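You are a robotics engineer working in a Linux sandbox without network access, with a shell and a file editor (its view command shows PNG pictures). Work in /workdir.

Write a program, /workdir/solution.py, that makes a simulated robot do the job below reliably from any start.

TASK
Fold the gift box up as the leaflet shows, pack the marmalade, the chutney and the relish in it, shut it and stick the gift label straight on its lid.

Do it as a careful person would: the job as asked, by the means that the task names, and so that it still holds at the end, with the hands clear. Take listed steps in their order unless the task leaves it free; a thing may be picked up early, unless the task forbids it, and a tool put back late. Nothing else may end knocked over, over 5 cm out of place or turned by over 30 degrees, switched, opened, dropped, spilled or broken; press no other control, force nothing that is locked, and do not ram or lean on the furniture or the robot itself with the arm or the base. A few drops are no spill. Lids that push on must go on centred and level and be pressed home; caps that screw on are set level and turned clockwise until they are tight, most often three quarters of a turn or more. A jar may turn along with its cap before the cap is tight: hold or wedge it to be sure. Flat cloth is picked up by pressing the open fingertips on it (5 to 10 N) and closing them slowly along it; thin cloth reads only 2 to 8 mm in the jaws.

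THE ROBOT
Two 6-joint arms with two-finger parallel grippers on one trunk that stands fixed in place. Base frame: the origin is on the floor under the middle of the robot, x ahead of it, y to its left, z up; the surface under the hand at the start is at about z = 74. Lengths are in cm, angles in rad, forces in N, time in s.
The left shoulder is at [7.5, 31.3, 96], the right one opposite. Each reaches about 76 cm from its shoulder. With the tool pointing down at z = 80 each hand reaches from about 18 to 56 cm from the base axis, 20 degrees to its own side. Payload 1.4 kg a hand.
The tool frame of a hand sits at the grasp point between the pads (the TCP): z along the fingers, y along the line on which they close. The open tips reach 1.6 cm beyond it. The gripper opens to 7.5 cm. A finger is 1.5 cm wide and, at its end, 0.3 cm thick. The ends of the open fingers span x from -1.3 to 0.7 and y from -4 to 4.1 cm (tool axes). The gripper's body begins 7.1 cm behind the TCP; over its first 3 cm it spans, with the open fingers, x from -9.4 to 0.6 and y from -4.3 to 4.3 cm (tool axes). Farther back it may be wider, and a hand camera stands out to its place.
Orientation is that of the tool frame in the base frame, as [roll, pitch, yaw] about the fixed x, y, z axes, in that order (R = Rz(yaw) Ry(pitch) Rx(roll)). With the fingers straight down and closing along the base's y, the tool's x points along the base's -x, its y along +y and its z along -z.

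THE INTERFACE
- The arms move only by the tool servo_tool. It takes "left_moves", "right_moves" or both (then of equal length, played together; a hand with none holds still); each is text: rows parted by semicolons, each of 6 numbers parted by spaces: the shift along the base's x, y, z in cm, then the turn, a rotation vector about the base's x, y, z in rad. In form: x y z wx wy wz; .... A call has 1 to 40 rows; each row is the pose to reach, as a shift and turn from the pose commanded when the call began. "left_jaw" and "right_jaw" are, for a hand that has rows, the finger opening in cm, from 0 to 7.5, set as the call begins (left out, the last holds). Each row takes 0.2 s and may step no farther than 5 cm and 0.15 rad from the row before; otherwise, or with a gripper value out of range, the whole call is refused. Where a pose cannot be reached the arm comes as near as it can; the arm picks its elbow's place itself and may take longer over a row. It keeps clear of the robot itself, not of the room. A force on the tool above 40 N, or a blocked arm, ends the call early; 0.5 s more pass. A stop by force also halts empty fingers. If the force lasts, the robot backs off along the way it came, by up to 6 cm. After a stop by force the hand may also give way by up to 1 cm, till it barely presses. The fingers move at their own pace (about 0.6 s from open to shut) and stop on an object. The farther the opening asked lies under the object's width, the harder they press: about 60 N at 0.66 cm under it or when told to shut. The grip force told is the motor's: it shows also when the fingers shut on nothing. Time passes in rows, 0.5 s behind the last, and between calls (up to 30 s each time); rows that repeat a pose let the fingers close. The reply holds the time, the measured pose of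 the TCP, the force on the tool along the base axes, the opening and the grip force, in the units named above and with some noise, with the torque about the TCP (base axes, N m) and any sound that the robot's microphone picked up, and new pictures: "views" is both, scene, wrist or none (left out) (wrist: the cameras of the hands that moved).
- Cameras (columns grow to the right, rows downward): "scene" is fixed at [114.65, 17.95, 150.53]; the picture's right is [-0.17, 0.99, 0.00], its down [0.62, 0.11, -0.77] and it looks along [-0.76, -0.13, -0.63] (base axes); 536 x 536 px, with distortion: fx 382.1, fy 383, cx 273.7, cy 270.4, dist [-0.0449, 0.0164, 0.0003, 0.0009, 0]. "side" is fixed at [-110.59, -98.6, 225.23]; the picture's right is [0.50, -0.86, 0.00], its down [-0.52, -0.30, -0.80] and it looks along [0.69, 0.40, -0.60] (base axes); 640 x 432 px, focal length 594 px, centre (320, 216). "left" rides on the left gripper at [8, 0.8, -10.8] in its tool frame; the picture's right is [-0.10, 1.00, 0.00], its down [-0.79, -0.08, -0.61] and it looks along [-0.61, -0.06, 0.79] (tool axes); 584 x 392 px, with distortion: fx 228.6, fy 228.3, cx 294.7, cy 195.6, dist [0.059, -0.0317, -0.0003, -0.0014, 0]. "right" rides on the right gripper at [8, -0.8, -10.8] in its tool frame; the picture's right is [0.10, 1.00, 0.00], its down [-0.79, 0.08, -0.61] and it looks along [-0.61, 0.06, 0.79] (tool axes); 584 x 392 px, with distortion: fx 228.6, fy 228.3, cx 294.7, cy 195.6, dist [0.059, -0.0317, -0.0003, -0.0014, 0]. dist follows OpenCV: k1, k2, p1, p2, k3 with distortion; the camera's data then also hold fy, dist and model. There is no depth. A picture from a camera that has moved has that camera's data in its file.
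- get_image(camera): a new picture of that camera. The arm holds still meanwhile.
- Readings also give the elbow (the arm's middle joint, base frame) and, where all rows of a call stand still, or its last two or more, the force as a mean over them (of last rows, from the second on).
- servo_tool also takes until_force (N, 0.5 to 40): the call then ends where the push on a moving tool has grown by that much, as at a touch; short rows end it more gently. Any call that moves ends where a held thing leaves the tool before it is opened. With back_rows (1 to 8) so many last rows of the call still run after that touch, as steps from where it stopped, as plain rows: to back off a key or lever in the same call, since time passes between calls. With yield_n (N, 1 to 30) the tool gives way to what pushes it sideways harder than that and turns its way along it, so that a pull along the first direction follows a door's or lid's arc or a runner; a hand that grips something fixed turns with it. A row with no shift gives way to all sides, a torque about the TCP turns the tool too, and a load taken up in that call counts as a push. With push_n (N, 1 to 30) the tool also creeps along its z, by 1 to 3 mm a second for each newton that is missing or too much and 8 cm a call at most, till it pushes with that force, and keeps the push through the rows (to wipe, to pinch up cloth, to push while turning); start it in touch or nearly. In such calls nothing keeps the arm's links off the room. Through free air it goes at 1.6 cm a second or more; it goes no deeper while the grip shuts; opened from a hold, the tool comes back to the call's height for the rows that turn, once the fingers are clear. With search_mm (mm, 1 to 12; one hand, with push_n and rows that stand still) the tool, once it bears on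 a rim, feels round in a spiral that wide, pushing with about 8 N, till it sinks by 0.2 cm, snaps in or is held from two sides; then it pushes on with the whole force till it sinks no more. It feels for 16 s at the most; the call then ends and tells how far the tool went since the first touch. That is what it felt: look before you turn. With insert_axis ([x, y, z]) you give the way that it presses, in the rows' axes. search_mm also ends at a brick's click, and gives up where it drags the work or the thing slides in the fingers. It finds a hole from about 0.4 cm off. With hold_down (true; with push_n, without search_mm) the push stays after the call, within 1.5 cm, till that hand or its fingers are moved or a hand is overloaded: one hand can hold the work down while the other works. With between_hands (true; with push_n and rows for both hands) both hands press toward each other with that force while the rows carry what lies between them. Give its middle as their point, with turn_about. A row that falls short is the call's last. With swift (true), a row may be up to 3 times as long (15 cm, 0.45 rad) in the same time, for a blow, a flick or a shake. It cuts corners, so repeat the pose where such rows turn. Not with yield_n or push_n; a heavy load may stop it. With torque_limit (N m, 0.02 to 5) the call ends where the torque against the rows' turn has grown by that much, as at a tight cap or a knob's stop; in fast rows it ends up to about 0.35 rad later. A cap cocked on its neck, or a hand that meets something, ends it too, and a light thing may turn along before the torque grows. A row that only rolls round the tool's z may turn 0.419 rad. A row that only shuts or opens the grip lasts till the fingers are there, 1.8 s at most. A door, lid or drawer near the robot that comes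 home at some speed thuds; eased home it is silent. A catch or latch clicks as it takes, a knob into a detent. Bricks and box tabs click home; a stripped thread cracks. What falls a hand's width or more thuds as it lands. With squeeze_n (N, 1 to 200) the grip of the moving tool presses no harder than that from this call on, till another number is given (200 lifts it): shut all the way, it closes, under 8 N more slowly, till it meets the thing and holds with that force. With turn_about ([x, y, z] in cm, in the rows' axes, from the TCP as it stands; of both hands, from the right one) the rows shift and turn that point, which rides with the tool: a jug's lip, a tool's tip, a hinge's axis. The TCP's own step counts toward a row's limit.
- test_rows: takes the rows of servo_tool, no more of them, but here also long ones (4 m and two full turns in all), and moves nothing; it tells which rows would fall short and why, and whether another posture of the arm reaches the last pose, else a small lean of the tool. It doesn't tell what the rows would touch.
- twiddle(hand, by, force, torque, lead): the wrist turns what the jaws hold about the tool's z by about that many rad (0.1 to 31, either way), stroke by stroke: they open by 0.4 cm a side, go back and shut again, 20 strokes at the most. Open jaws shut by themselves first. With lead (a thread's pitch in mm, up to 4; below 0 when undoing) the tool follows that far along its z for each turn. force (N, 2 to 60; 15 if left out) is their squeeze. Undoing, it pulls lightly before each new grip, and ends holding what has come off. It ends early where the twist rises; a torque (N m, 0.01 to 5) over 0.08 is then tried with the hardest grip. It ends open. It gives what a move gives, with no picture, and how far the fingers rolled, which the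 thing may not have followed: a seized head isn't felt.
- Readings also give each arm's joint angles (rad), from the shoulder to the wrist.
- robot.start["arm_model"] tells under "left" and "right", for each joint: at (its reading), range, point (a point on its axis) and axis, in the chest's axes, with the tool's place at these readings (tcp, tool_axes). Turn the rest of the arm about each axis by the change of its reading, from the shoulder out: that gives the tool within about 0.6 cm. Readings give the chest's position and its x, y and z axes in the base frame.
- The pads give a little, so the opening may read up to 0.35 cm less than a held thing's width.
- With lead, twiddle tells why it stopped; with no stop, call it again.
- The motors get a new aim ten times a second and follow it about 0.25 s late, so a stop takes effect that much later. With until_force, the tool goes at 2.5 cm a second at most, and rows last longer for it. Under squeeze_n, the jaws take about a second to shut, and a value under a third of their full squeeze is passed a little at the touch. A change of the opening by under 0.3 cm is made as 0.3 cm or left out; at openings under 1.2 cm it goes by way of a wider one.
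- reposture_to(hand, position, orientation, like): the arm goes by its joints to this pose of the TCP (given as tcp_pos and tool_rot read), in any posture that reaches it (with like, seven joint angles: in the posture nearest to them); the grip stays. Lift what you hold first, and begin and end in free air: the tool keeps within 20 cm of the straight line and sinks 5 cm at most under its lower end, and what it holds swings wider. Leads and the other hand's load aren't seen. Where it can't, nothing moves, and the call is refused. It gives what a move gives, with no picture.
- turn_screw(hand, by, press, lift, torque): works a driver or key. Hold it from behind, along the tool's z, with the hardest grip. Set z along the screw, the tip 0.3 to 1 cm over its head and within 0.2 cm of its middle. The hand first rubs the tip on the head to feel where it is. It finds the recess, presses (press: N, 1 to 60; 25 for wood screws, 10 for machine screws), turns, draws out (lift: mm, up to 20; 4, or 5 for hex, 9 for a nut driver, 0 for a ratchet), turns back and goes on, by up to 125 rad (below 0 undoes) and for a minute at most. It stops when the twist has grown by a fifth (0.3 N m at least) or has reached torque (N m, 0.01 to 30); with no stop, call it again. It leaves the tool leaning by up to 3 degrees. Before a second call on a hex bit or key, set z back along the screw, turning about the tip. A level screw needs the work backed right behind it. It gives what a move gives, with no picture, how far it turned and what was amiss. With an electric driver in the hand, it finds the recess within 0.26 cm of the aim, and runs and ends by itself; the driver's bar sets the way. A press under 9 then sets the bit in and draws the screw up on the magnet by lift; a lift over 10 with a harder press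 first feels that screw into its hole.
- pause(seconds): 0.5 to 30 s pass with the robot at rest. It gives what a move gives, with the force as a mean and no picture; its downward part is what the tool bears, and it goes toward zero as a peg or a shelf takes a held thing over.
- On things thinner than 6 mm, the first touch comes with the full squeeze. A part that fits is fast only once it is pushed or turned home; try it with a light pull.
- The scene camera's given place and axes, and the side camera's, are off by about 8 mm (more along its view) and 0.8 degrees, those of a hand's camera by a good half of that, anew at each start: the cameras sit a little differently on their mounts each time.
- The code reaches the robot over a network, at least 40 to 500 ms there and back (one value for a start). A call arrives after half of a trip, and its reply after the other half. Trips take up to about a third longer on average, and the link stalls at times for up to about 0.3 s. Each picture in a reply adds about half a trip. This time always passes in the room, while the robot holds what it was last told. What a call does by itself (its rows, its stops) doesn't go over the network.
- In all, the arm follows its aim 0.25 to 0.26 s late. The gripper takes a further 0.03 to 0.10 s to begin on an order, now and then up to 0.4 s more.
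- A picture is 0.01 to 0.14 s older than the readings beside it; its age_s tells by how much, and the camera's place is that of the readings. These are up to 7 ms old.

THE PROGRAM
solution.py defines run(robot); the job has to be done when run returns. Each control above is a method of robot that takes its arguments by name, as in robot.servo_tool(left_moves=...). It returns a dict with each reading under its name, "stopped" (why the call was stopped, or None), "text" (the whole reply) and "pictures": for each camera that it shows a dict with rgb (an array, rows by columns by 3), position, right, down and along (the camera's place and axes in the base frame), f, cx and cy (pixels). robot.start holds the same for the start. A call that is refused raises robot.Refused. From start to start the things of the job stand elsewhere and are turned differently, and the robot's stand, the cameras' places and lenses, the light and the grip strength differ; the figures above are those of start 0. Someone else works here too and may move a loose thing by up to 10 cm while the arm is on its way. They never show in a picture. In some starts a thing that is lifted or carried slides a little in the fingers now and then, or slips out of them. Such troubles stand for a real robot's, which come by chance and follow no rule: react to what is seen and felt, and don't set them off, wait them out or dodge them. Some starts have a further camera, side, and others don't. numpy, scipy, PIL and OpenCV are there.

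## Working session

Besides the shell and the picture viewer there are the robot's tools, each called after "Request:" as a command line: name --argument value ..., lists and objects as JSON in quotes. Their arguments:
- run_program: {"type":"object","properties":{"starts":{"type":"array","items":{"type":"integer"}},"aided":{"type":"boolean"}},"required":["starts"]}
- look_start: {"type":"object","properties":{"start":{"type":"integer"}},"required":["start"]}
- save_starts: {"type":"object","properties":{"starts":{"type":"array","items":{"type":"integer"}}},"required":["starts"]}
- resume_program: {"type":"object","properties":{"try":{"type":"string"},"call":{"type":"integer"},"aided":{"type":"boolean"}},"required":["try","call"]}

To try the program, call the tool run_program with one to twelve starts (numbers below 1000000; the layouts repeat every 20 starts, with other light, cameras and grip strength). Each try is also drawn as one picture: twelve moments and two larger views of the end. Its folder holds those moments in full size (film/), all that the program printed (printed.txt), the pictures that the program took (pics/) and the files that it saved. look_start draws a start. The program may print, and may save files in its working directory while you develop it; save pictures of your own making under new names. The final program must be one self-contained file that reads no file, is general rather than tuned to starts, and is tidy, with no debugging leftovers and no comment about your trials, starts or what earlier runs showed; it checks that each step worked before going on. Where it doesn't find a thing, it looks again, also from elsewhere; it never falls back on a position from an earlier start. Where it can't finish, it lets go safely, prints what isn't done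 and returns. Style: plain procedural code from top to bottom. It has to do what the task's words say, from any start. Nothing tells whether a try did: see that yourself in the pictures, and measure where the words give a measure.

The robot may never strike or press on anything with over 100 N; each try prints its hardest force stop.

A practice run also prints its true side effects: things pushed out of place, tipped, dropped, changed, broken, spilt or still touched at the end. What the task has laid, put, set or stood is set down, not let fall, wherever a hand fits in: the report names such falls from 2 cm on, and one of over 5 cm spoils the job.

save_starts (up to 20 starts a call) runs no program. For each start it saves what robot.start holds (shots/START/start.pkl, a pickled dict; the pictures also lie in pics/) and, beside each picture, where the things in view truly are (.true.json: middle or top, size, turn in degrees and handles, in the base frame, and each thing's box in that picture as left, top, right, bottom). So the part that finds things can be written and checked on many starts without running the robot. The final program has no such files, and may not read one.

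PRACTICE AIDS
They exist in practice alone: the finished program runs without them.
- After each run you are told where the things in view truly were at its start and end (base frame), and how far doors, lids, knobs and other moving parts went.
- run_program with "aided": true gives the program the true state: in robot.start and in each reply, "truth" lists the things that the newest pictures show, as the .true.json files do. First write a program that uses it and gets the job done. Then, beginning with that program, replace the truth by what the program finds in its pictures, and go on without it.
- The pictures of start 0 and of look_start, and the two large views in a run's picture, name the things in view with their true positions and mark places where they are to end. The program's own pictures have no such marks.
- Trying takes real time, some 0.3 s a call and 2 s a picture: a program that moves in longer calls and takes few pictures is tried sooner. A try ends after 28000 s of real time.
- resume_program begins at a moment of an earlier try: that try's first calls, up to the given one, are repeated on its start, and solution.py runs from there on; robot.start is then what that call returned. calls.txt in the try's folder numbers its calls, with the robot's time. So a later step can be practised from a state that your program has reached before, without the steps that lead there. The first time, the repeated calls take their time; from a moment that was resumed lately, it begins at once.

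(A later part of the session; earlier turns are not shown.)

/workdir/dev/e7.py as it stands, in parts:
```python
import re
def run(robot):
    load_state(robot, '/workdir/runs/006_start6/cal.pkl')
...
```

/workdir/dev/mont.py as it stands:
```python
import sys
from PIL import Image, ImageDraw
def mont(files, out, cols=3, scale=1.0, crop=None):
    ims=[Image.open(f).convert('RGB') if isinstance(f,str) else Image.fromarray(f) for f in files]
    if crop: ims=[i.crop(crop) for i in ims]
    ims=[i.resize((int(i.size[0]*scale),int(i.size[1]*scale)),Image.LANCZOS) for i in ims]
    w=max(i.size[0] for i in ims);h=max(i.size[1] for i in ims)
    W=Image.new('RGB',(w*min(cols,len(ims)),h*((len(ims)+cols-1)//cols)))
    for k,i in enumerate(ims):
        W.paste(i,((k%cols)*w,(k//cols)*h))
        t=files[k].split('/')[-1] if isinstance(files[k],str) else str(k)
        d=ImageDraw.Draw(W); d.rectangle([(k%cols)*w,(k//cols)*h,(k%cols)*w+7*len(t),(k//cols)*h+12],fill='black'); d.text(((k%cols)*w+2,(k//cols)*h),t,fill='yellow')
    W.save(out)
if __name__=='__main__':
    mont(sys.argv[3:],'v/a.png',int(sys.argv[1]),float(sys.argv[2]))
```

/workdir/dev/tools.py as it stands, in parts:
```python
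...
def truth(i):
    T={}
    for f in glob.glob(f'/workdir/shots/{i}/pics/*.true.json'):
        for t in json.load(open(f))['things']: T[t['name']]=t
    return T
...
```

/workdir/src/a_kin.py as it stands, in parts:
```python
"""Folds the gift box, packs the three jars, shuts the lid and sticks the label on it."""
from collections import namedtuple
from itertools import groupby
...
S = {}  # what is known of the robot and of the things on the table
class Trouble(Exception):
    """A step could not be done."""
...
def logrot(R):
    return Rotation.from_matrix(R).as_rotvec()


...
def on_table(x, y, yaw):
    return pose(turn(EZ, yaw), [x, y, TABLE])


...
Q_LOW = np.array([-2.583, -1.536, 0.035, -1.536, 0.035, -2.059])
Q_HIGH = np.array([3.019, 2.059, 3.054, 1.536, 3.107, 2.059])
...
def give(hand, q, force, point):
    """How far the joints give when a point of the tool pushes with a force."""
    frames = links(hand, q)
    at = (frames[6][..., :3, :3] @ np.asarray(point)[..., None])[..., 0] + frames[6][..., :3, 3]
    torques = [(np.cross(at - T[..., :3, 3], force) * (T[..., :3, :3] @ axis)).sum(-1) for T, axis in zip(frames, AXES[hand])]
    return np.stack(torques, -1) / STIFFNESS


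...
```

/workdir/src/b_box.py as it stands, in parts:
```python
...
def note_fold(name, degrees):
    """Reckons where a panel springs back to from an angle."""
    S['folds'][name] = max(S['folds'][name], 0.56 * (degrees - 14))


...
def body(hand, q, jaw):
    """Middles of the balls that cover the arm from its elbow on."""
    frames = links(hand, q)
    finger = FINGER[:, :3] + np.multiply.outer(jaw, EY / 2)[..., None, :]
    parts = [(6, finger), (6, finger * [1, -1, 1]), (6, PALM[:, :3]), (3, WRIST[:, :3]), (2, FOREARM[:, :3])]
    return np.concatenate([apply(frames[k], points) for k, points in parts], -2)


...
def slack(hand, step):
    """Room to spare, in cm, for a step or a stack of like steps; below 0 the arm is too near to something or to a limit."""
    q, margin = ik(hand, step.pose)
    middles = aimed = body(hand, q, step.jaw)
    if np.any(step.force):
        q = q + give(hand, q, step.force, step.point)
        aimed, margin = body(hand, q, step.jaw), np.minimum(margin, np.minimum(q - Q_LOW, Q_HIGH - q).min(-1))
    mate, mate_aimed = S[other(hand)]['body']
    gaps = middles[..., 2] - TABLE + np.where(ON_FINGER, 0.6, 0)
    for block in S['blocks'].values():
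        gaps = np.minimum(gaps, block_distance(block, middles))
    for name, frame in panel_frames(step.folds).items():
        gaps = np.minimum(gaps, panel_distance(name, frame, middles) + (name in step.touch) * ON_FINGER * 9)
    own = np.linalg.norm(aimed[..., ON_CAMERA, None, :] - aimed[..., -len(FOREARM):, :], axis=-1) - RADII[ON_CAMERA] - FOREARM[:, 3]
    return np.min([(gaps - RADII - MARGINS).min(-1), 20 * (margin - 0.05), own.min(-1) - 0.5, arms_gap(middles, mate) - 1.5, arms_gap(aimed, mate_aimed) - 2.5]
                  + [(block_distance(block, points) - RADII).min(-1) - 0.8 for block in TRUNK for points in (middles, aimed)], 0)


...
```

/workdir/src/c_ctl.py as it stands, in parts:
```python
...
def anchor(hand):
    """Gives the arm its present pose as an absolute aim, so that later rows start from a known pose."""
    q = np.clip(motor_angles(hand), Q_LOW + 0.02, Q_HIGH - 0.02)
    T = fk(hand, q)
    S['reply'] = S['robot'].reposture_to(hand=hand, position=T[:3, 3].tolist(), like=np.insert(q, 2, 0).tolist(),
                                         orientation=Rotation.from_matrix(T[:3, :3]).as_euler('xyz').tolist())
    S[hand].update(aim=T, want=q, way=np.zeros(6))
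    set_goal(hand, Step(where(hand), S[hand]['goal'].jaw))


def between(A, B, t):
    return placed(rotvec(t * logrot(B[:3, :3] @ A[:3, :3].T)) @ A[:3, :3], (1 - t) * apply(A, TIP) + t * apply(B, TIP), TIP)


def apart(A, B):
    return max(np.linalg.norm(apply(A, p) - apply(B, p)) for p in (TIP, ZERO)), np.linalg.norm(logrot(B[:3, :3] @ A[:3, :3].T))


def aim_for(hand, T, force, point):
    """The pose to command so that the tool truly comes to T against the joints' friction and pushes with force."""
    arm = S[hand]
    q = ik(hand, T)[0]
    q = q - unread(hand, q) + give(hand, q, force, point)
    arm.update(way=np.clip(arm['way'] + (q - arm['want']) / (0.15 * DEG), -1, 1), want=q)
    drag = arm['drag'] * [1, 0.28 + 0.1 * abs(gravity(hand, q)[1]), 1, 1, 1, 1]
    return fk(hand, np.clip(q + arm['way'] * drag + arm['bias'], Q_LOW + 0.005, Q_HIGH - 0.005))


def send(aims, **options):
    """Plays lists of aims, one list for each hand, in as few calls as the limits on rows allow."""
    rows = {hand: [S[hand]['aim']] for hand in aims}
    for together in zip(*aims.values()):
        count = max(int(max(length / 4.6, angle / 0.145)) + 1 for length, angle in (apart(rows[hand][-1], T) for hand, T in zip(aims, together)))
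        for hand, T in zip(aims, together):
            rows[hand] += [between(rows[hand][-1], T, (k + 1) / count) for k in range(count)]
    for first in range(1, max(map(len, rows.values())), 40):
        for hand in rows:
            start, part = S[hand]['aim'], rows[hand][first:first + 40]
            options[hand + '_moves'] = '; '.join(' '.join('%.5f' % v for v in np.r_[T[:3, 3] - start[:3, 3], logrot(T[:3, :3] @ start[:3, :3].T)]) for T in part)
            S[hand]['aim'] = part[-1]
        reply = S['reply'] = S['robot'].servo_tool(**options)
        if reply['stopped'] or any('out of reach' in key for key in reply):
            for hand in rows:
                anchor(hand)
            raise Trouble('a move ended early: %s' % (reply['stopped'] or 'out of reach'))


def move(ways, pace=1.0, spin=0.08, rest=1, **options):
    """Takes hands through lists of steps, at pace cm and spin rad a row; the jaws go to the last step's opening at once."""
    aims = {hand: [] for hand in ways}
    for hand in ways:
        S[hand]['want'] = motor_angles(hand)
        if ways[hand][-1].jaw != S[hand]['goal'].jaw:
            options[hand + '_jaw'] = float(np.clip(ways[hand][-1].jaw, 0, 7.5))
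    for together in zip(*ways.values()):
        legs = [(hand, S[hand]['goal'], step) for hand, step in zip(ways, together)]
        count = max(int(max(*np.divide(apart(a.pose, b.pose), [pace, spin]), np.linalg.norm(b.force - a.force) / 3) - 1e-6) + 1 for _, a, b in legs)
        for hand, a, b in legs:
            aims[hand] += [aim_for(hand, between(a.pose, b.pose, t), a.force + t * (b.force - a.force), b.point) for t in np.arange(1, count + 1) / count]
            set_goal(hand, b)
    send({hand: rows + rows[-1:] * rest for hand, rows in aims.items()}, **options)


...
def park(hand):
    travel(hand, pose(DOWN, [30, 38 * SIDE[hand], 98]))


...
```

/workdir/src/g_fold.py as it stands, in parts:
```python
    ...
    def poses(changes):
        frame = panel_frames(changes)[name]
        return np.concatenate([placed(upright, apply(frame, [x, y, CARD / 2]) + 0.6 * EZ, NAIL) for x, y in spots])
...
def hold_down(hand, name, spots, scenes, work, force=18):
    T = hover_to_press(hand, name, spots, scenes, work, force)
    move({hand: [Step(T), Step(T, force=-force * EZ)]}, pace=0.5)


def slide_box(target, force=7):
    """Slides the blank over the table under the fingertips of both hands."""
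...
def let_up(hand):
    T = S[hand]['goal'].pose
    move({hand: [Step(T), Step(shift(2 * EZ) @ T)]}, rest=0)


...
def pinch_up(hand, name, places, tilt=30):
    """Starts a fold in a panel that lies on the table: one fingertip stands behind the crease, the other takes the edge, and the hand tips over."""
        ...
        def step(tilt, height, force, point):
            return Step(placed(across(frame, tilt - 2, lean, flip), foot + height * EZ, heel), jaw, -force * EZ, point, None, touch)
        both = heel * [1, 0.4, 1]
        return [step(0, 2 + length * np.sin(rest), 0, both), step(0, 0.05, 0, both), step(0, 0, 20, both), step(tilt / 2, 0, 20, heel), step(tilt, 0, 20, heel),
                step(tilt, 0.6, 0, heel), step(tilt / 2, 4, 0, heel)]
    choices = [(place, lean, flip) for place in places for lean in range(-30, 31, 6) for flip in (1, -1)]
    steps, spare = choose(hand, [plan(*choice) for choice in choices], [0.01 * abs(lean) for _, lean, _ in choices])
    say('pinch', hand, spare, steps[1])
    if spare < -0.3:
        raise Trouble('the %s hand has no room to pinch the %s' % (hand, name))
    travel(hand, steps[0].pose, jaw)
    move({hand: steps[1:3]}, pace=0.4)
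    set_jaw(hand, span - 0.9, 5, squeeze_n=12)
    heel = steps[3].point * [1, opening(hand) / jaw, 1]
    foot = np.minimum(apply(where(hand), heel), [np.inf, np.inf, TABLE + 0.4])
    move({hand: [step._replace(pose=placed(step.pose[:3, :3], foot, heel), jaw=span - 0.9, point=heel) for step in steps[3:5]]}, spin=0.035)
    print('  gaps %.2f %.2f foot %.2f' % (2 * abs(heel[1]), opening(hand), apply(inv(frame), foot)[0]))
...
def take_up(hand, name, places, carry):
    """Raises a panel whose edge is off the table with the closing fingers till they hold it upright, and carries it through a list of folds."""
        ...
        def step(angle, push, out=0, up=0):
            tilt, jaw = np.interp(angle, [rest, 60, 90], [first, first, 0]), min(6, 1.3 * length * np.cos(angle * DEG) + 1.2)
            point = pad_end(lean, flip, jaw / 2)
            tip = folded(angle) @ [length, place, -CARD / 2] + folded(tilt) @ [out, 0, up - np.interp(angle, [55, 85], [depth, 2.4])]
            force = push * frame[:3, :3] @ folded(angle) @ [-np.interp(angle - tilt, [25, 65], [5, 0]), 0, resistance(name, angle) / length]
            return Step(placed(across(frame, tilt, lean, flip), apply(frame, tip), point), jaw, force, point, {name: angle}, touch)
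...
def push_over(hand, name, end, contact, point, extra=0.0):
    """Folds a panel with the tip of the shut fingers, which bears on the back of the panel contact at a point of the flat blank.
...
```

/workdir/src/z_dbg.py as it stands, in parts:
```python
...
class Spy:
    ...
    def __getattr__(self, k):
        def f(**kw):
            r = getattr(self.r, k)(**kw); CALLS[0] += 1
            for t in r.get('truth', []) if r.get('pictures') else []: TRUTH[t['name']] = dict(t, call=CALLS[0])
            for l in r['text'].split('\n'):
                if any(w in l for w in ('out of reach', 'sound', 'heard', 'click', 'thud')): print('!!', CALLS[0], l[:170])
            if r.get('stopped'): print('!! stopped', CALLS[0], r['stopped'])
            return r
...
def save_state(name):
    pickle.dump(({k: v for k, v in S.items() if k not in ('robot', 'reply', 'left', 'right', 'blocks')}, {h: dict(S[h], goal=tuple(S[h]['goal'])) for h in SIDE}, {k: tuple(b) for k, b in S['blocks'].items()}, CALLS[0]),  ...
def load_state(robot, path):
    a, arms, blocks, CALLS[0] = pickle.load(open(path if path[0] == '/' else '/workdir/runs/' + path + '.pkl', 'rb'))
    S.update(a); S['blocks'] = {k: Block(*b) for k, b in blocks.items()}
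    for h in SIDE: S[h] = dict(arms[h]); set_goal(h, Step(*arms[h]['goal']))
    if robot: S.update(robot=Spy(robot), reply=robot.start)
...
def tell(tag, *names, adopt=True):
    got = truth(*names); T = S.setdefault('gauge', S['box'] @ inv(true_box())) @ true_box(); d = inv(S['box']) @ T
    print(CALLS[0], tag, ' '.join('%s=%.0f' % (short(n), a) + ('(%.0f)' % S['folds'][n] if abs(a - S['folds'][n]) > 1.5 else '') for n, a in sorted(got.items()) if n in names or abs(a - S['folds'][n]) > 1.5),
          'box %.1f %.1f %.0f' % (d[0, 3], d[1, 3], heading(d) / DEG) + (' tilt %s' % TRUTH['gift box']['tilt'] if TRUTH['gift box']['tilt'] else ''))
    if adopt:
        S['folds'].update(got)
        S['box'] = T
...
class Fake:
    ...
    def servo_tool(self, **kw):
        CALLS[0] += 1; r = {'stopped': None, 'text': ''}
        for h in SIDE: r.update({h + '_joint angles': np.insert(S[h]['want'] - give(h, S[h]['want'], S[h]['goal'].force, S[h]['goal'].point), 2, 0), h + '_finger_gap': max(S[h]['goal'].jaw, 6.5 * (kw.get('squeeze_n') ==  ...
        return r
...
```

View /workdir/start0/pics/000_scene.png

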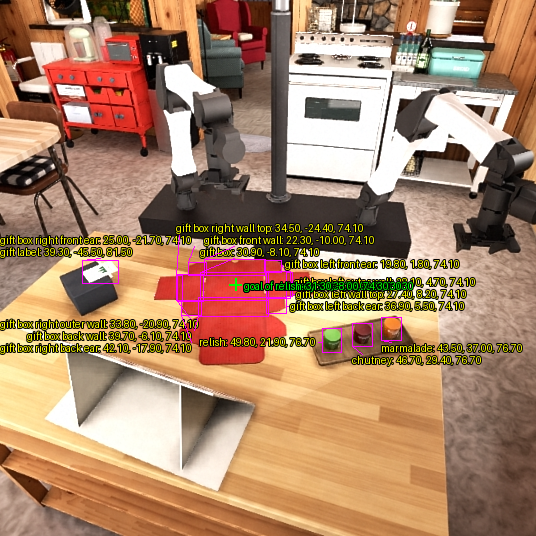

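View /workdir/runs/038_start9/film.png

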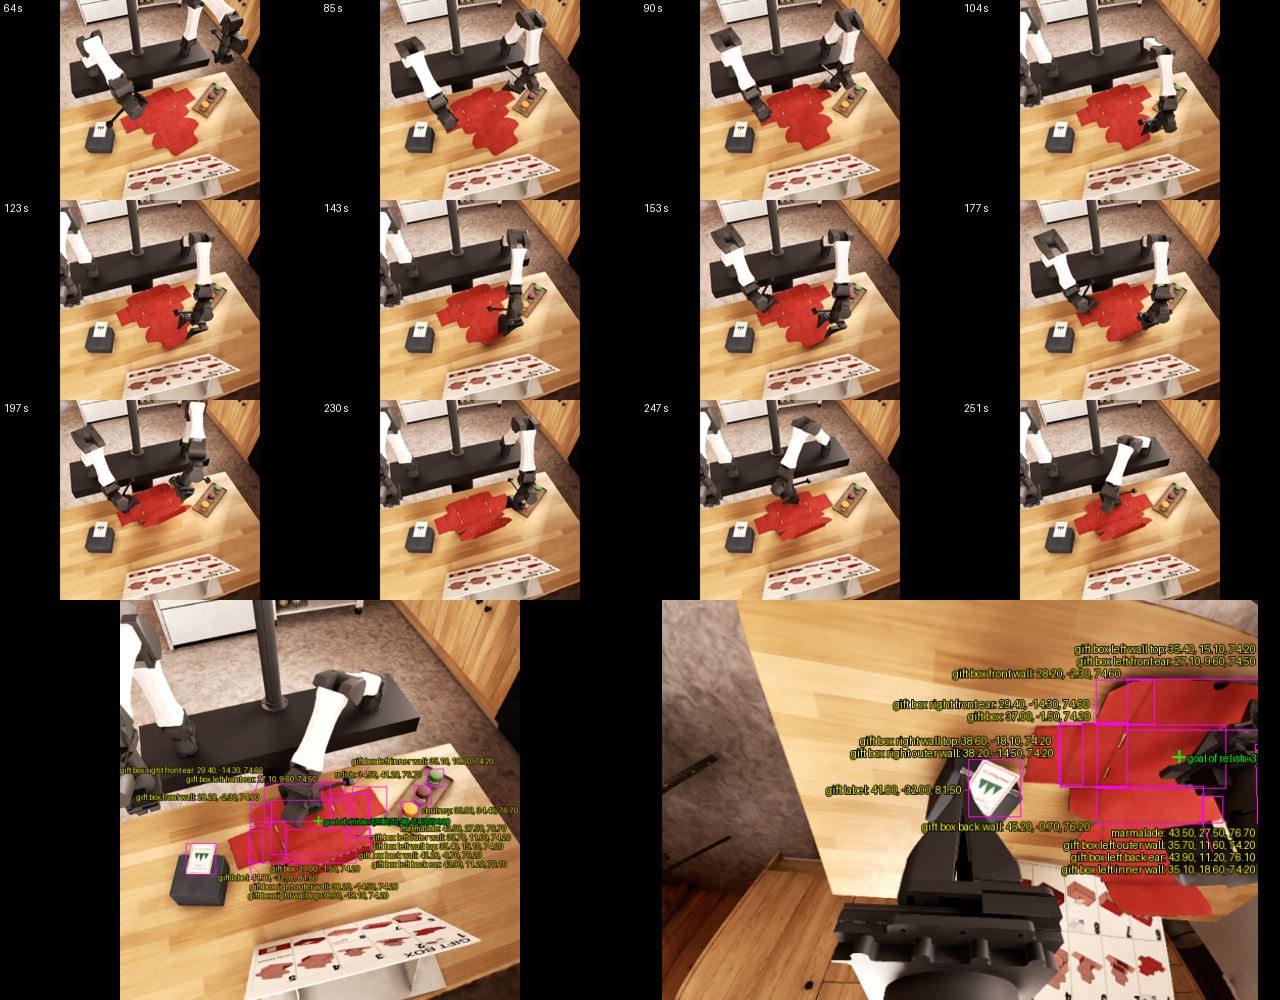

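```bash
cd /workdir && ls runs/038_start9/pics; cat dev/f2.py; cat runs/037_start9/printed.txt
```

```text
105_left.json
105_left.png
105_scene.json
105_scene.png
def run(robot):
    print(robot.start['text'][:900])
    r = robot.servo_tool(left_moves='0 0 0 0 0 0', views='both'); print(r['text'][:700])
20 start  box 0.0 0.0 0
  hold l 0.62
  hold r 0.78
27 dragged  box 1.3 -0.2 2
  pinch l 0.59
  gaps 6.84 5.12 foot -1.10
  pinch l 0.60
  gaps 6.56 5.48 foot -0.99
43 pinched tuck=19 box -0.3 0.0 1
  hold r 0.66
46 held  box 0.0 0.0 -0
STATE s0 46
  take l 1.01
  grip 0.2
56 top lag 0.9 tuck=90(19) box -0.1 0.1 0
60 scooped back=41(54) lid=1 tuck=48(43) box -0.2 0.1 0
  hold l 0.74
  hold r 0.65
69 dragged  box -1.0 0.7 4
  pinch l 0.48
  gaps 7.12 5.58 foot -0.37
!! 76 left hand out of reach, approached as far as the arm can: row 1 (row 1: the arm can't take that pose from this posture; short by 0.0 cm and 0.07 rad)
a move ended early: out of reach
```

```bash
cd /workdir && tail -4 runs/037_start9/calls.txt | cut -c1-400; grep -n "reach" runs/038_start9/printed.txt | cut -c1-300
python3 - <<'E'
import re
p='/workdir/src/b_box.py'; s=open(p).read()
s=s.replace("""    if np.any(step.force):
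        q = q + give(hand, q, step.force, step.point)
        aimed, margin = body(hand, q, step.jaw), np.minimum(margin, np.minimum(q - Q_LOW, Q_HIGH - q).min(-1))
""","""    if np.any(step.force):
        q = q + give(hand, q, step.force, step.point)
        aimed = body(hand, q, step.jaw)
    q = q - S[hand]['offset']
    margin = np.minimum(margin, np.minimum(q - Q_LOW, Q_HIGH - q).min(-1))
""")
open(p,'w').write(s)
p='/workdir/src/c_ctl.py'; s=open(p).read()
s=s.replace("""        if reply['stopped'] or any('out of reach' in key for key in reply):
            for hand in rows:
                anchor(hand)
            raise Trouble('a move ended early: %s' % (reply['stopped'] or 'out of reach'))
""","""        short = max([0] + [float(cm) + 8 * float(rad) for cm, rad in re.findall(r'short by ([\\d.]+) cm and ([\\d.]+) rad', reply['text'])])
        for hand in rows:
            S[hand]['adrift'] |= any(key.startswith(hand + ' hand out of reach') for key in reply)
        if reply['stopped'] or short > 1.5:
            for hand in rows:
                anchor(hand)
            raise Trouble('a move ended early: %s' % (reply['stopped'] or 'out of reach'))
""")
s=s.replace("S[hand].update(aim=T, want=q, way=np.zeros(6))","S[hand].update(aim=T, want=q, way=np.zeros(6), adrift=False)")
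s=s.replace("""    arm = S[hand]
    if jaw < arm['goal'].jaw:""","""    arm = S[hand]
    if arm['adrift']:
        anchor(hand)
    if jaw < arm['goal'].jaw:""")
open(p,'w').write(s)
p='/workdir/src/a_kin.py'; s=open(p).read()
s=s.replace("from collections import","import re\nfrom collections import")
open(p,'w').write(s)
p='/workdir/src/z_dbg.py'; s=open(p).read()
s=s.replace("S[h] = dict(arms[h]);","S[h] = dict({'adrift': False}, **arms[h]);")
open(p,'w').write(s)
E
grep -rhn "out of reach" runs/*/printed.txt | cut -c1-260 | head
```

```text
74 246.5 s servo_tool
75 250.5 s servo_tool
76 252.3 s servo_tool
77 253.1 s reposture_to
1:STOP None ["right hand out of reach, approached as far as the arm can: row 2 (row 2: the arm would meet the robot's body; short by 0.7 cm and 0.0 rad)"]
1:!! out of reach left [45.03 13.17 90.86] [0.24 0.99 0.74 1.54 1.19 0.18]
2:!! out of reach left [44.77 11.06 89.58] [0.28 1.05 0.69 1.55 1.16 0.21]
3:!! out of reach left [44.5   8.96 88.29] [0.31 1.12 0.62 1.57 1.12 0.25]
4:!! out of reach left [44.23  6.85 87.  ] [0.35 1.22 0.49 1.61 1.09 0.28]
5:!! out of reach left [43.33  4.95 85.62] [0.38 1.26 0.48 1.6  1.06 0.31]
6:!! out of reach left [42.42  3.06 84.24] [0.42 1.33 0.43 1.6  1.03 0.34]
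7:!! out of reach left [41.51  1.16 82.85] [0.45 1.46 0.24 1.68 0.99 0.37]
8:!! out of reach left [42.23  0.81 81.64] [0.45 1.48 0.24 1.65 0.99 0.37]
9:!! out of reach left [42.96  0.46 80.43] [0.45 1.51 0.24 1.63 0.99 0.37]
```

```bash
cd /workdir && cat > dev/f1.py <<'E'
def start_fold(hand, name, places, least=14):
    for k in range(5):
        if S['folds'][name] >= least: return
        pinch_up(hand, name, places, 30 if S['folds'][name] < 5 else 37); tell('pinched', name)
def job():
    take_up('left', 'tuck', [0, 3, 5.5], [{'back': a, 'tuck': np.interp(a, [0, 50, 110], [90, 45, 30])} for a in (10, 20, 35, 50, 65, 80, 95, 110, 90, 70, 52)]); note_fold('back', 110); note_fold('tuck', 90); tell('scooped', 'back', 'lid', 'tuck')
    let_up('right'); slide_box(on_table(39, -3, 0)); tell('dragged'); park('right')
    start_fold('left', 'front', [-7, -4, 4, 7])
    hold_down('right', 'base', [(x, -20) for x in (-2, 0, 2)], [{'back': a} for a in (100, 130, 160, 175)], [[0, 5, 15]]); tell('held')
    save_state('s1')
    push_over('left', 'back', 173, 'lid', (18, 9), 2); tell('pushed', 'back', 'lid', 'tuck', 'front')
    take_up('left', 'front', [-4, 4, 7], [{'front': a} for a in (100, 80)]); note_fold('front', 100); tell('scooped', 'front', 'back')
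    push_over('left', 'front', 178, 'front', (-10.8, 7), 2); tell('pushed', 'front')
    save_state('s2')
def run(robot):
    load_state(robot, '037_start9/s0')
    try: job()
    except Trouble as e: print(e)
E
time ./off dev/f1.py 037_start9/s0
```

```text
  take l 1.01 (25.7 5.0 0.9 z-0-5-8 x-0+8-5) (16.0 5.0 17.6 z+1-5-7 x+1+8-5)
  grip 0
  hold l 0.74 (3.5 18.9 0.5 z+1-4-8 x-9+1-1)
  hold r 0.77 (-3.5 -18.9 0.5 z+1+2-9 x-1-9-2)
  pinch l 0.48 (-8.7 4.0 0.3 z+0+0-9 x+0+9+0)
  gaps 6.50 5.55 foot 1.85
  pinch l 0.51 (-8.7 6.4 0.4 z+0-1-9 x+0+9-1)
  gaps 6.50 5.47 foot 2.35
  hold r 0.66 (-1.9 -19.9 0.5 z+5+2-7 x+1+8+3)
  push l -0.55 (13.6 8.8 9.6 z-0-9-1 x-8-0+4) (0.1 8.8 11.1 z-0-8-4 x-9+0+0) (-6.5 8.8 2.1 z-0-8-4 x-9+0+0)
  tight: step 11 of 15 tuck#66 -2.44
  take l -2.44 (-8.7 -4.6 1.5 z+2-2-9 x+0+9-2) (-6.4 -4.6 4.2 z+2-2-9 x+0+9-2)
TROUBLE the left hand has no room to raise the front
real	0m21.266s
user	0m20.862s
sys	0m1.821s
```

```bash
cd /workdir && python3 -c "
import sys; sys.path.insert(0,'dev')
from tools import *
T=truth(0)
for k,t in T.items(): print(t)
" | cut -c1-420 | sed -n 1,30p
```

```text
{'name': 'gift box', 'centre': [30.9, -8.1, 74.1], 'size': [19.6, 11.3, 0.3], 'yaw': -78.0, 'tilt': 0, 'foot_top_z': [74.0, 74.3]}
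{'name': 'marmalade', 'centre': [43.5, 37.0, 76.7], 'size': [4.4, 4.4, 4.2], 'yaw': -167.0, 'tilt': 0, 'foot_top_z': [74.6, 78.8], 'box': [163, 177, 200, 214]}
{'name': 'gift box inside', 'top': [31.3, -8.0, 74.3], 'size': [15.2, 8.6], 'yaw': -78.0}
{'name': 'chutney', 'centre': [46.7, 29.4, 76.7], 'size': [4.4, 4.4, 4.2], 'yaw': -158.0, 'tilt': 0, 'foot_top_z': [74.6, 78.8], 'box': [126, 198, 164, 233]}
{'name': 'relish', 'centre': [49.8, 21.9, 76.7], 'size': [4.4, 4.4, 4.2], 'yaw': -149.0, 'tilt': 0, 'foot_top_z': [74.6, 78.8], 'box': [91, 218, 132, 251]}
{'name': 'gift label', 'centre': [39.3, -45.5, 81.5], 'size': [6.0, 8.5, 0.0], 'yaw': -129.0, 'tilt': 0, 'foot_top_z': [81.4, 81.6]}
{'name': 'gift box front wall', 'centre': [22.3, -10.0, 74.1], 'moves': 'turns', 'axis': [-0.21, 0.98, 0.0], 'pivot': [25.4, -9.3, 74.1], 'now': 0.0, 'shut_open': [90.0, 0.0]}
{'name': 'gift box right front ear', 'centre': [25.0, -21.7, 74.1], 'handles': [[25.8, -23.5, 74.1]], 'moves': 'turns', 'axis': [-0.98, -0.21, 0.0], 'pivot': [24.2, -19.3, 74.1], 'now': -0.0, 'shut_open': [90.0, 0.0]}
{'name': 'gift box left front ear', 'centre': [19.8, 1.8, 74.1], 'handles': [[19.8, 3.8, 74.1]], 'moves': 'turns', 'axis': [0.98, 0.21, 0.0], 'pivot': [20.1, -0.7, 74.1], 'now': -0.0, 'shut_open': [90.0, 0.0]}
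{'name': 'gift box right outer wall', 'centre': [33.8, -20.9, 74.1], 'moves': 'turns', 'axis': [-0.98, -0.21, 0.0], 'pivot': [33.1, -17.7, 74.1], 'now': -0.0, 'shut_open': [90.0, 0.0]}
{'name': 'gift box left outer wall', 'centre': [28.1, 4.7, 74.1], 'moves': 'turns', 'axis': [0.98, 0.21, 0.0], 'pivot': [28.8, 1.5, 74.1], 'now': -0.0, 'shut_open': [90.0, 0.0], 'box': [-40, 143, -26, 164]}
{'name': 'gift box back wall', 'centre': [39.7, -6.1, 74.1], 'moves': 'turns', 'axis': [0.21, -0.98, 0.0], 'pivot': [36.5, -6.8, 74.1], 'now': -0.0, 'shut_open': [90.0, 0.0], 'box': [-41, 179, -15, 214]}
{'name': 'gift box right wall top', 'centre': [34.5, -24.4, 74.1], 'moves': 'turns', 'axis': [-0.98, -0.21, 0.0], 'pivot': [34.5, -24.0, 74.1], 'now': 0.0, 'shut_open': [90.0, 0.0]}
{'name': 'gift box left wall top', 'centre': [27.4, 8.2, 74.1], 'moves': 'turns', 'axis': [0.98, 0.21, 0.0], 'pivot': [27.4, 7.9, 74.1], 'now': 0.0, 'shut_open': [90.0, 0.0], 'box': [-40, 140, -27, 154]}
{'name': 'gift box right back ear', 'centre': [42.1, -17.9, 74.1], 'handles': [[42.1, -19.9, 74.1]], 'moves': 'turns', 'axis': [-0.98, -0.21, 0.0], 'pivot': [41.8, -15.4, 74.1], 'now': 0.0, 'shut_open': [90.0, 0.0]}
{'name': 'gift box left back ear', 'centre': [36.9, 5.5, 74.1], 'handles': [[36.1, 7.4, 74.1]], 'moves': 'turns', 'axis': [0.98, 0.21, 0.0], 'pivot': [37.7, 3.1, 74.1], 'now': 0.0, 'shut_open': [90.0, 0.0], 'box': [-41, 160, -5, 199]}
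```

```bash
cd /workdir && sed -i "s/\[{'front': a} for a in (100, 80)\]); note_fold('front', 100)/[{'front': 80}]); note_fold('front', 90)/" dev/f1.py && ./off dev/f1.py 037_start9/s0 | tail -4; ./mk2 dev/f1.py
```

```text
  push l -0.55 (13.6 8.8 9.6 z-0-9-1 x-8-0+4) (0.1 8.8 11.1 z-0-8-4 x-9+0+0) (-6.5 8.8 2.1 z-0-8-4 x-9+0+0)
  tight: step 9 of 14 tuck#66 -0.59
  take l -0.59 (-8.7 -7.5 1.7 z+2-5-7 x+1+8-5) (-6.4 -7.5 4.5 z+1-5-7 x+1+8-5)
TROUBLE the left hand has no room to raise the front
```

Request:
resume_program --try "037_start9" --call 46 --aided true

```text
start 9: the program ran to its end; ended at 178 s after 8 calls; force stops 0; side effects: jam box is still touched; jam box flap is still touched; picture: runs/039_start9/film.png
truly, at the start (base frame, cm): gift box middle [35.3, 2.1, 74.1], turned -79.0 degrees; marmalade middle [43.5, 27.5, 76.7], turned 24.0 degrees; gift box inside top [35.7, 2.2, 74.3], turned -79.0 degrees; chutney middle [39.0, 34.4, 76.7], turned 33.0 degrees; relish middle [34.5, 41.2, 76.7], turned 42.0 degrees; gift label middle [41.8, -32.0, 81.5], turned -110.0 degrees; gift box front wall middle [26.6, 0.3, 74.1], turned to 0.0 degrees (shut 90.0, open 0.0); gift box right front ear middle [29.1, -11.4, 74.1], turned to -0.0 degrees (shut 90.0, open 0.0); gift box right outer wall middle [37.9, -10.8, 74.1], turned to -0.0 degrees (shut 90.0, open 0.0); gift box left front ear middle [24.3, 12.1, 74.1], turned to -0.0 degrees (shut 90.0, open 0.0); gift box right wall top middle [38.6, -14.3, 74.1], turned to 0.0 degrees (shut 90.0, open 0.0); gift box left inner wall middle [31.3, 21.9, 74.1], turned to 0.0 degrees (shut 90.0, open 0.0); gift box left outer wall middle [32.7, 14.9, 74.1], turned to -0.0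 degrees (shut 90.0, open 0.0); gift box back wall middle [44.0, 3.8, 74.1], turned to -0.0 degrees (shut 90.0, open 0.0); gift box left wall top middle [32.0, 18.4, 74.1], turned to 0.0 degrees (shut 90.0, open 0.0); gift box right inner wall middle [39.3, -17.7, 74.1], turned to 0.0 degrees (shut 90.0, open 0.0)
truly, at the end (base frame, cm): gift box middle [30.7, 0.7, 74.1], turned -80.0 degrees; marmalade middle [43.5, 27.5, 76.7], turned 24.0 degrees; gift box inside top [31.1, 0.7, 74.3], turned -80.0 degrees; chutney middle [39.0, 34.4, 76.7], turned 33.0 degrees; relish middle [34.5, 41.2, 76.7], turned 42.0 degrees; gift label middle [41.8, -32.0, 81.5], turned -110.0 degrees; gift box right front ear middle [24.0, -12.6, 74.2], turned to 0.0 degrees (shut 90.0, open 0.0); gift box right outer wall middle [32.8, -12.3, 74.2], turned to 0.0 degrees (shut 90.0, open 0.0); gift box tuck flap middle [54.7, 4.7, 77.0], turned to 63.2 degrees (shut 90.0, open 0.0); gift box right wall top middle [33.4, -15.8, 74.2], turned to -0.1 degrees (shut 90.0, open 0.0); gift box left lid wing middle [46.2, 14.5, 74.3], turned to 0.1 degrees (shut 90.0, open 0.0); gift box front wall middle [21.9, -0.8, 74.2], turned to 0.0 degrees (shut 90.0, open 0.0); gift box lid middle [48.1, 3.6, 74.3], turned to 1.3 degrees (shut 90.0, open 0.0); gift box right inner wall middle [34.0, -19.3, 74.2], turned to 0.1 degrees (shut 90.0, open 0.0); gift box right back ear middle [41.3, -9.7, 74.2], turned to 0.0 degrees (shut 90.0, open 0.0); gift box back wall middle [39.5, 2.1, 74.1], turned to -0.0 degrees (shut 90.0, open 0.0)
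truly, parts that move: gift box front wall turns from 90 (shut) to 0 (open) degrees: 0 at the start, 0 to 0 on the way, 0 at the end; gift box right front ear turns from 90 (shut) to 0 (open) degrees: -0 at the start, -0 to -0 on the way, 0 at the end; gift box right outer wall turns from 90 (shut) to 0 (open) degrees: -0 at the start, -0 to -0 on the way, 0 at the end; gift box left front ear turns from 90 (shut) to 0 (open) degrees: -0 at the start, -0 to -0 on the way, 0 at the end; gift box right wall top turns from 90 (shut) to 0 (open) degrees: 0 at the start, -0.1 to 0 on the way, -0.1 at the end; gift box left inner wall turns from 90 (shut) to 0 (open) degrees: 0 at the start, 0 to 0.1 on the way, 0.1 at the end; gift box left outer wall turns from 90 (shut) to 0 (open) degrees: -0 at the start, -0 to -0 on the way, 0 at the end; gift box back wall turns from 90 (shut) to 0 (open) degrees: -0 at the start, -0 to 2.1 on the way, -0 at the end
  take l 1.01
!! stopped 53 stopped in row 3 (left hand): the held thing left the tool; the commanded pose is now the measured one
a move ended early: stopped in row 3 (left hand): the held thing left the tool; the commanded pose is now the measured one
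```

```bash
cd /workdir && python3 - <<'E'
p='/workdir/src/c_ctl.py'; s=open(p).read()
a=s.index("def send("); b=s.index("def move(")
s=s[:a]+'''def rows_to(aims):
    """The aims of each hand, with as many aims between them as the limits on a row ask for."""
    rows = {hand: [S[hand]['aim']] for hand in aims}
    for together in zip(*aims.values()):
        count = max(int(max(length / 4.6, angle / 0.145)) + 1 for length, angle in (apart(rows[hand][-1], T) for hand, T in zip(aims, together)))
        for hand, T in zip(aims, together):
            rows[hand] += [between(rows[hand][-1], T, (k + 1) / count) for k in range(count)]
    return {hand: poses[1:] for hand, poses in rows.items()}


def send(aims, **options):
    """Plays lists of aims, one list for each hand. Card that only brushes past both fingers can stop a call, which is then taken up again."""
    while all(aims.values()):
        rows = rows_to(aims)
        for hand in rows:
            start, part = S[hand]['aim'], rows[hand][:40]
            options[hand + '_moves'] = '; '.join(' '.join('%.5f' % v for v in np.r_[T[:3, 3] - start[:3, 3], logrot(T[:3, :3] @ start[:3, :3].T)]) for T in part)
            S[hand]['aim'] = part[-1]
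        reply = S['reply'] = S['robot'].servo_tool(**options)
        stop, done = reply['stopped'], 40
        if any(float(cm) + 8 * float(rad) > 1.5 for cm, rad in re.findall(r'short by ([\\d.]+) cm and ([\\d.]+) rad', reply['text'])):
            stop = 'out of reach'
        for hand in rows:
            S[hand]['adrift'] |= hand + ' hand out of reach' in reply['text']
            if stop:
                anchor(hand)
        if stop:
            let_go = re.search(r'row (\\d+) \\((\\w+) hand\\): the held thing left', stop)
            if not let_go or S[let_go[2]]['laden']:
                raise Trouble('a move ended early: ' + stop)
            done = int(let_go[1]) - 1
        aims = {hand: poses[done:] for hand, poses in rows.items()}


'''+s[b:]
open(p,'w').write(s)
p='/workdir/src/z_dbg.py'; s=open(p).read()
s=s.replace("{'adrift': False}","{'adrift': False, 'laden': False}").replace("CALLS[0], r['stopped'])","CALLS[0], r['stopped'][:80])")
open(p,'w').write(s)
E
sed -i 's/if spare < -0.3:/if spare < -0.7:/' src/g_fold.py; ./mk2 dev/f1.py
```

```text
(no output)
```

Request:
resume_program --try "037_start9" --call 46 --aided true

```text
start 9: the program ran to its end; ended at 272 s after 36 calls; force stops 1, the hardest at 40 N; side effects: jam box is still touched; picture: runs/040_start9/film.png
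truly, at the start (base frame, cm): gift box middle [35.3, 2.1, 74.1], turned -79.0 degrees; marmalade middle [43.5, 27.5, 76.7], turned 24.0 degrees; gift box inside top [35.7, 2.2, 74.3], turned -79.0 degrees; chutney middle [39.0, 34.4, 76.7], turned 33.0 degrees; relish middle [34.5, 41.2, 76.7], turned 42.0 degrees; gift label middle [41.8, -32.0, 81.5], turned -110.0 degrees; gift box front wall middle [26.6, 0.3, 74.1], turned to 0.0 degrees (shut 90.0, open 0.0); gift box right front ear middle [29.1, -11.4, 74.1], turned to -0.0 degrees (shut 90.0, open 0.0); gift box right outer wall middle [37.9, -10.8, 74.1], turned to -0.0 degrees (shut 90.0, open 0.0); gift box left front ear middle [24.3, 12.1, 74.1], turned to -0.0 degrees (shut 90.0, open 0.0); gift box right wall top middle [38.6, -14.3, 74.1], turned to 0.0 degrees (shut 90.0, open 0.0); gift box left inner wall middle [31.3, 21.9, 74.1], turned to 0.0 degrees (shut 90.0, open 0.0); gift box left outer wall middle [32.7, 14.9, 74.1], turned to -0.0 degrees (shut 90.0, open 0.0); gift box back wall middle [44.0, 3.8, 74.1], turned to -0.0 degrees (shut 90.0, open 0.0); gift box left wall top middle [32.0, 18.4, 74.1], turned to 0.0 degrees (shut 90.0, open 0.0); gift box right inner wall middle [39.3, -17.7, 74.1], turned to 0.0 degrees (shut 90.0, open 0.0)
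truly, at the end (base frame, cm): gift box middle [37.9, -2.2, 74.1], turned -86.0 degrees; marmalade middle [44.4, 28.0, 76.7], turned 27.0 degrees; gift box inside top [38.3, -2.1, 74.3], turned -86.0 degrees; chutney middle [39.6, 34.7, 76.7], turned 36.0 degrees; relish middle [34.7, 41.3, 76.7], turned 45.0 degrees; gift label middle [41.8, -32.0, 81.5], turned -110.0 degrees; gift box left front ear middle [28.3, 9.2, 74.4], turned to 0.0 degrees (shut 90.0, open 0.0); gift box front wall middle [29.1, -2.8, 74.4], turned to 4.7 degrees (shut 90.0, open 0.0); gift box left outer wall middle [37.0, 10.9, 74.2], turned to 0.1 degrees (shut 90.0, open 0.0); gift box left wall top middle [36.7, 14.5, 74.2], turned to -0.1 degrees (shut 90.0, open 0.0); gift box left inner wall middle [36.5, 18.0, 74.2], turned to 0.0 degrees (shut 90.0, open 0.0); gift box left back ear middle [45.2, 10.4, 76.0], turned to 0.0 degrees (shut 90.0, open 0.0); gift box back wall middle [46.1, -1.6, 76.1], turned to 37.4 degrees (shut 90.0, open 0.0); gift box right front ear middle [30.0, -14.8, 74.5], turned to 1.1 degrees (shut 90.0, open 0.0); gift box right outer wall middle [38.8, -15.2, 74.2], turned to 0.2 degrees (shut 90.0, open 0.0); gift box left lid wing middle [52.3, 10.0, 81.5], turned to 0.1 degrees (shut 90.0, open 0.0)
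truly, parts that move: gift box front wall turns from 90 (shut) to 0 (open) degrees: 0 at the start, 0 to 9.9 on the way, 4.7 at the end; gift box right front ear turns from 90 (shut) to 0 (open) degrees: -0 at the start, -0 to 1.2 on the way, 1.1 at the end; gift box right outer wall turns from 90 (shut) to 0 (open) degrees: -0 at the start, -0 to 1 on the way, 0.2 at the end; gift box left front ear turns from 90 (shut) to 0 (open) degrees: -0 at the start, -0 to -0 on the way, 0 at the end; gift box right wall top turns from 90 (shut) to 0 (open) degrees: 0 at the start, -0.1 to 0 on the way, -0.1 at the end; gift box left inner wall turns from 90 (shut) to 0 (open) degrees: 0 at the start, 0 to 0.1 on the way, 0 at the end; gift box left outer wall turns from 90 (shut) to 0 (open) degrees: -0 at the start, -0 to 0.1 on the way, 0.1 at the end; gift box back wall turns from 90 (shut) to 0 (open) degrees: -0 at the start, -0 to 46.5 on the way, 37.4 at the end
  take l 1.01
  grip 0.2
59 scooped back=41(54) lid=1 tuck=48(43) box -0.2 0.1 0
  hold l 0.74
  hold r 0.78
68 dragged  box -1.1 0.0 3
  pinch l 0.48
  gaps 7.12 5.60 foot -0.20
77 pinched back=38(41) front=3(9) box 0.0 0.0 0
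  pinch l 0.48
!! stopped 81 stopped in row 13 (left hand): the force on the tool passed its limit at 40 N (t
a move ended early: stopped in row 13 (left hand): the force on the tool passed its limit at 40 N (the readings are from after the stop); the commanded pose is now the measured one
```

View /workdir/runs/040_start9/film.png

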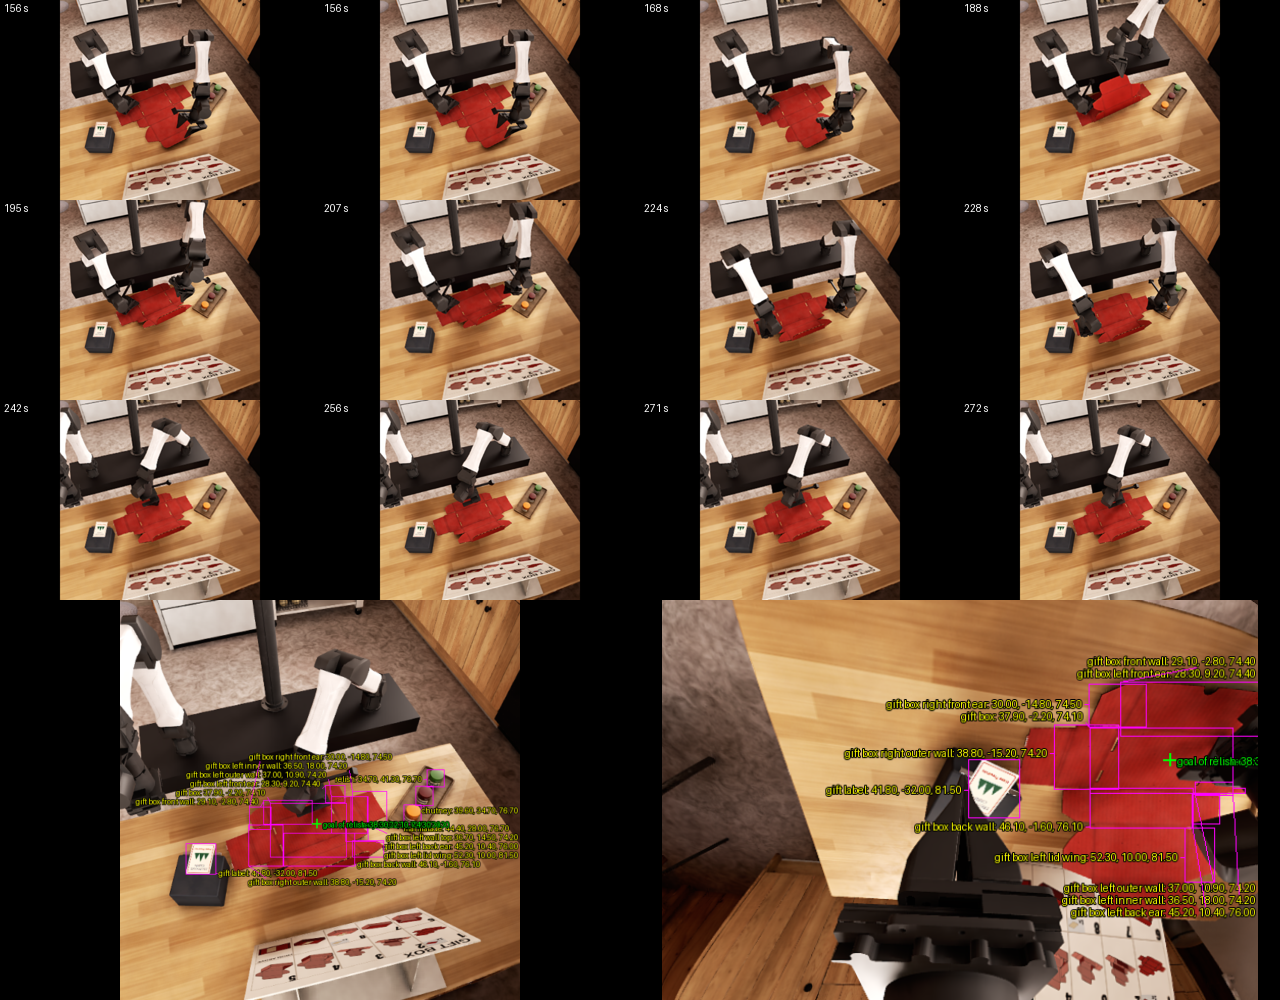

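```bash
cd /workdir && cat dev/pin.py; tail -14 runs/040_start9/calls.txt
```

```text
UP = np.array([0, 0, 1.])
def pinch_raise(h, hinge, inward, L, a0, spin, theta, N=20, No=6, sq=12, d=.45, phi=0, turn=.035, name='', tilt=2):
    H, u = np.r_[hinge, 0.], np.r_[inward, 0.]
    def R(th): return rotvec(np.cross(UP, u) * (th - tilt) * D) @ rotvec(u * phi * D) @ lean(0, 0, spin)
    s = np.sign((R(0) @ [0, 1, 0]) @ u); cx = -.6 * np.sign(R(0)[2, 0]) * min(abs(phi) / 5, 1)
    g = min(7.5, L * np.cos(a0 * D) + d + .8 + (a0 > 3) * .4)
    pt = np.array([cx, s * g / 2, 1.6]); P = H + (d + (g - L * np.cos(a0 * D) - d) * .4) * u
    S[h]['point'] = pt * [1, 1 - 2 * No / N, 1]
    move(**{h: swing(h, bp(R(0), P + (2 + L * np.sin(a0 * D)) * UP, pt)), h + '_jaw': g}, squeeze_n=200)
    move(**{h: bp(R(0), P + 1.2 * UP, pt)}, step=1, rest=0)
    move(**{h: [bp(R(0), P + .45 * UP, pt), (bp(R(0), P + .4 * UP, pt), bf([0, 0, -N]))]}, step=.4)
    def tips(): g = S['reply'][h + '_finger_gap']; return 'g %.2f in %.2f %.2f oz %.2f' % (g, (bpos(h, [cx, s * g / 2, 1.6]) - H) @ u, bpos(h, [cx, s * g / 2, 1.6])[2], bpos(h, [cx, -s * g / 2, 1.6])[2])
    o = tips()
    send({h: [S[h]['aim']] * 5}, squeeze_n=sq, **{h + '_jaw': max(0, L * np.cos(a0 * D) - .7) if a0 < 20 else 0}); o += ' | ' + tips()
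    g = S['reply'][h + '_finger_gap']; pt = S[h]['point'] = np.array([cx, s * g / 2, 1.6]); piv = bpos(h, pt); piv[2] = min(piv[2], .4)
    move(**{h: (bp(R(theta), piv, pt), bf([0, 0, -N]))}, turn=turn); a = truth_angle(name, 'scene'); o += ' | %s a=%s' % (tips(), a)
    g2 = min(7.5, g + 2); send({h: [S[h]['aim']] * 3}, **{h + '_jaw': g2}); S[h]['jaw'] = g2
    move(**{h: [bp(R(theta), piv + .6 * UP, pt), bp(R(theta / 2), piv + min(8, 2 + theta / 5) * UP, pt)]}, step=1.5); S[h]['point'] = TIP
    a = truth_angle(name, 'scene'); print(o, '| rest', angles())
    for t in S['last']['truth']:
        if t['name'] == 'gift box' and S.get('track'):
            c = np.array(t['centre'][:2]); S['box'][:2, 3] += c - S.get('tc', c); S['tc'] = c
    return a

69 231.9 s servo_tool
70 237.1 s servo_tool
71 238.6 s servo_tool
72 241.8 s servo_tool
73 248.2 s servo_tool
74 252.1 s servo_tool
75 253.5 s servo_tool
76 256.2 s servo_tool
77 256.3 s get_image
78 258.4 s servo_tool
79 261.8 s servo_tool
80 268.2 s servo_tool
81 271.1 s servo_tool
82 271.9 s reposture_to
```

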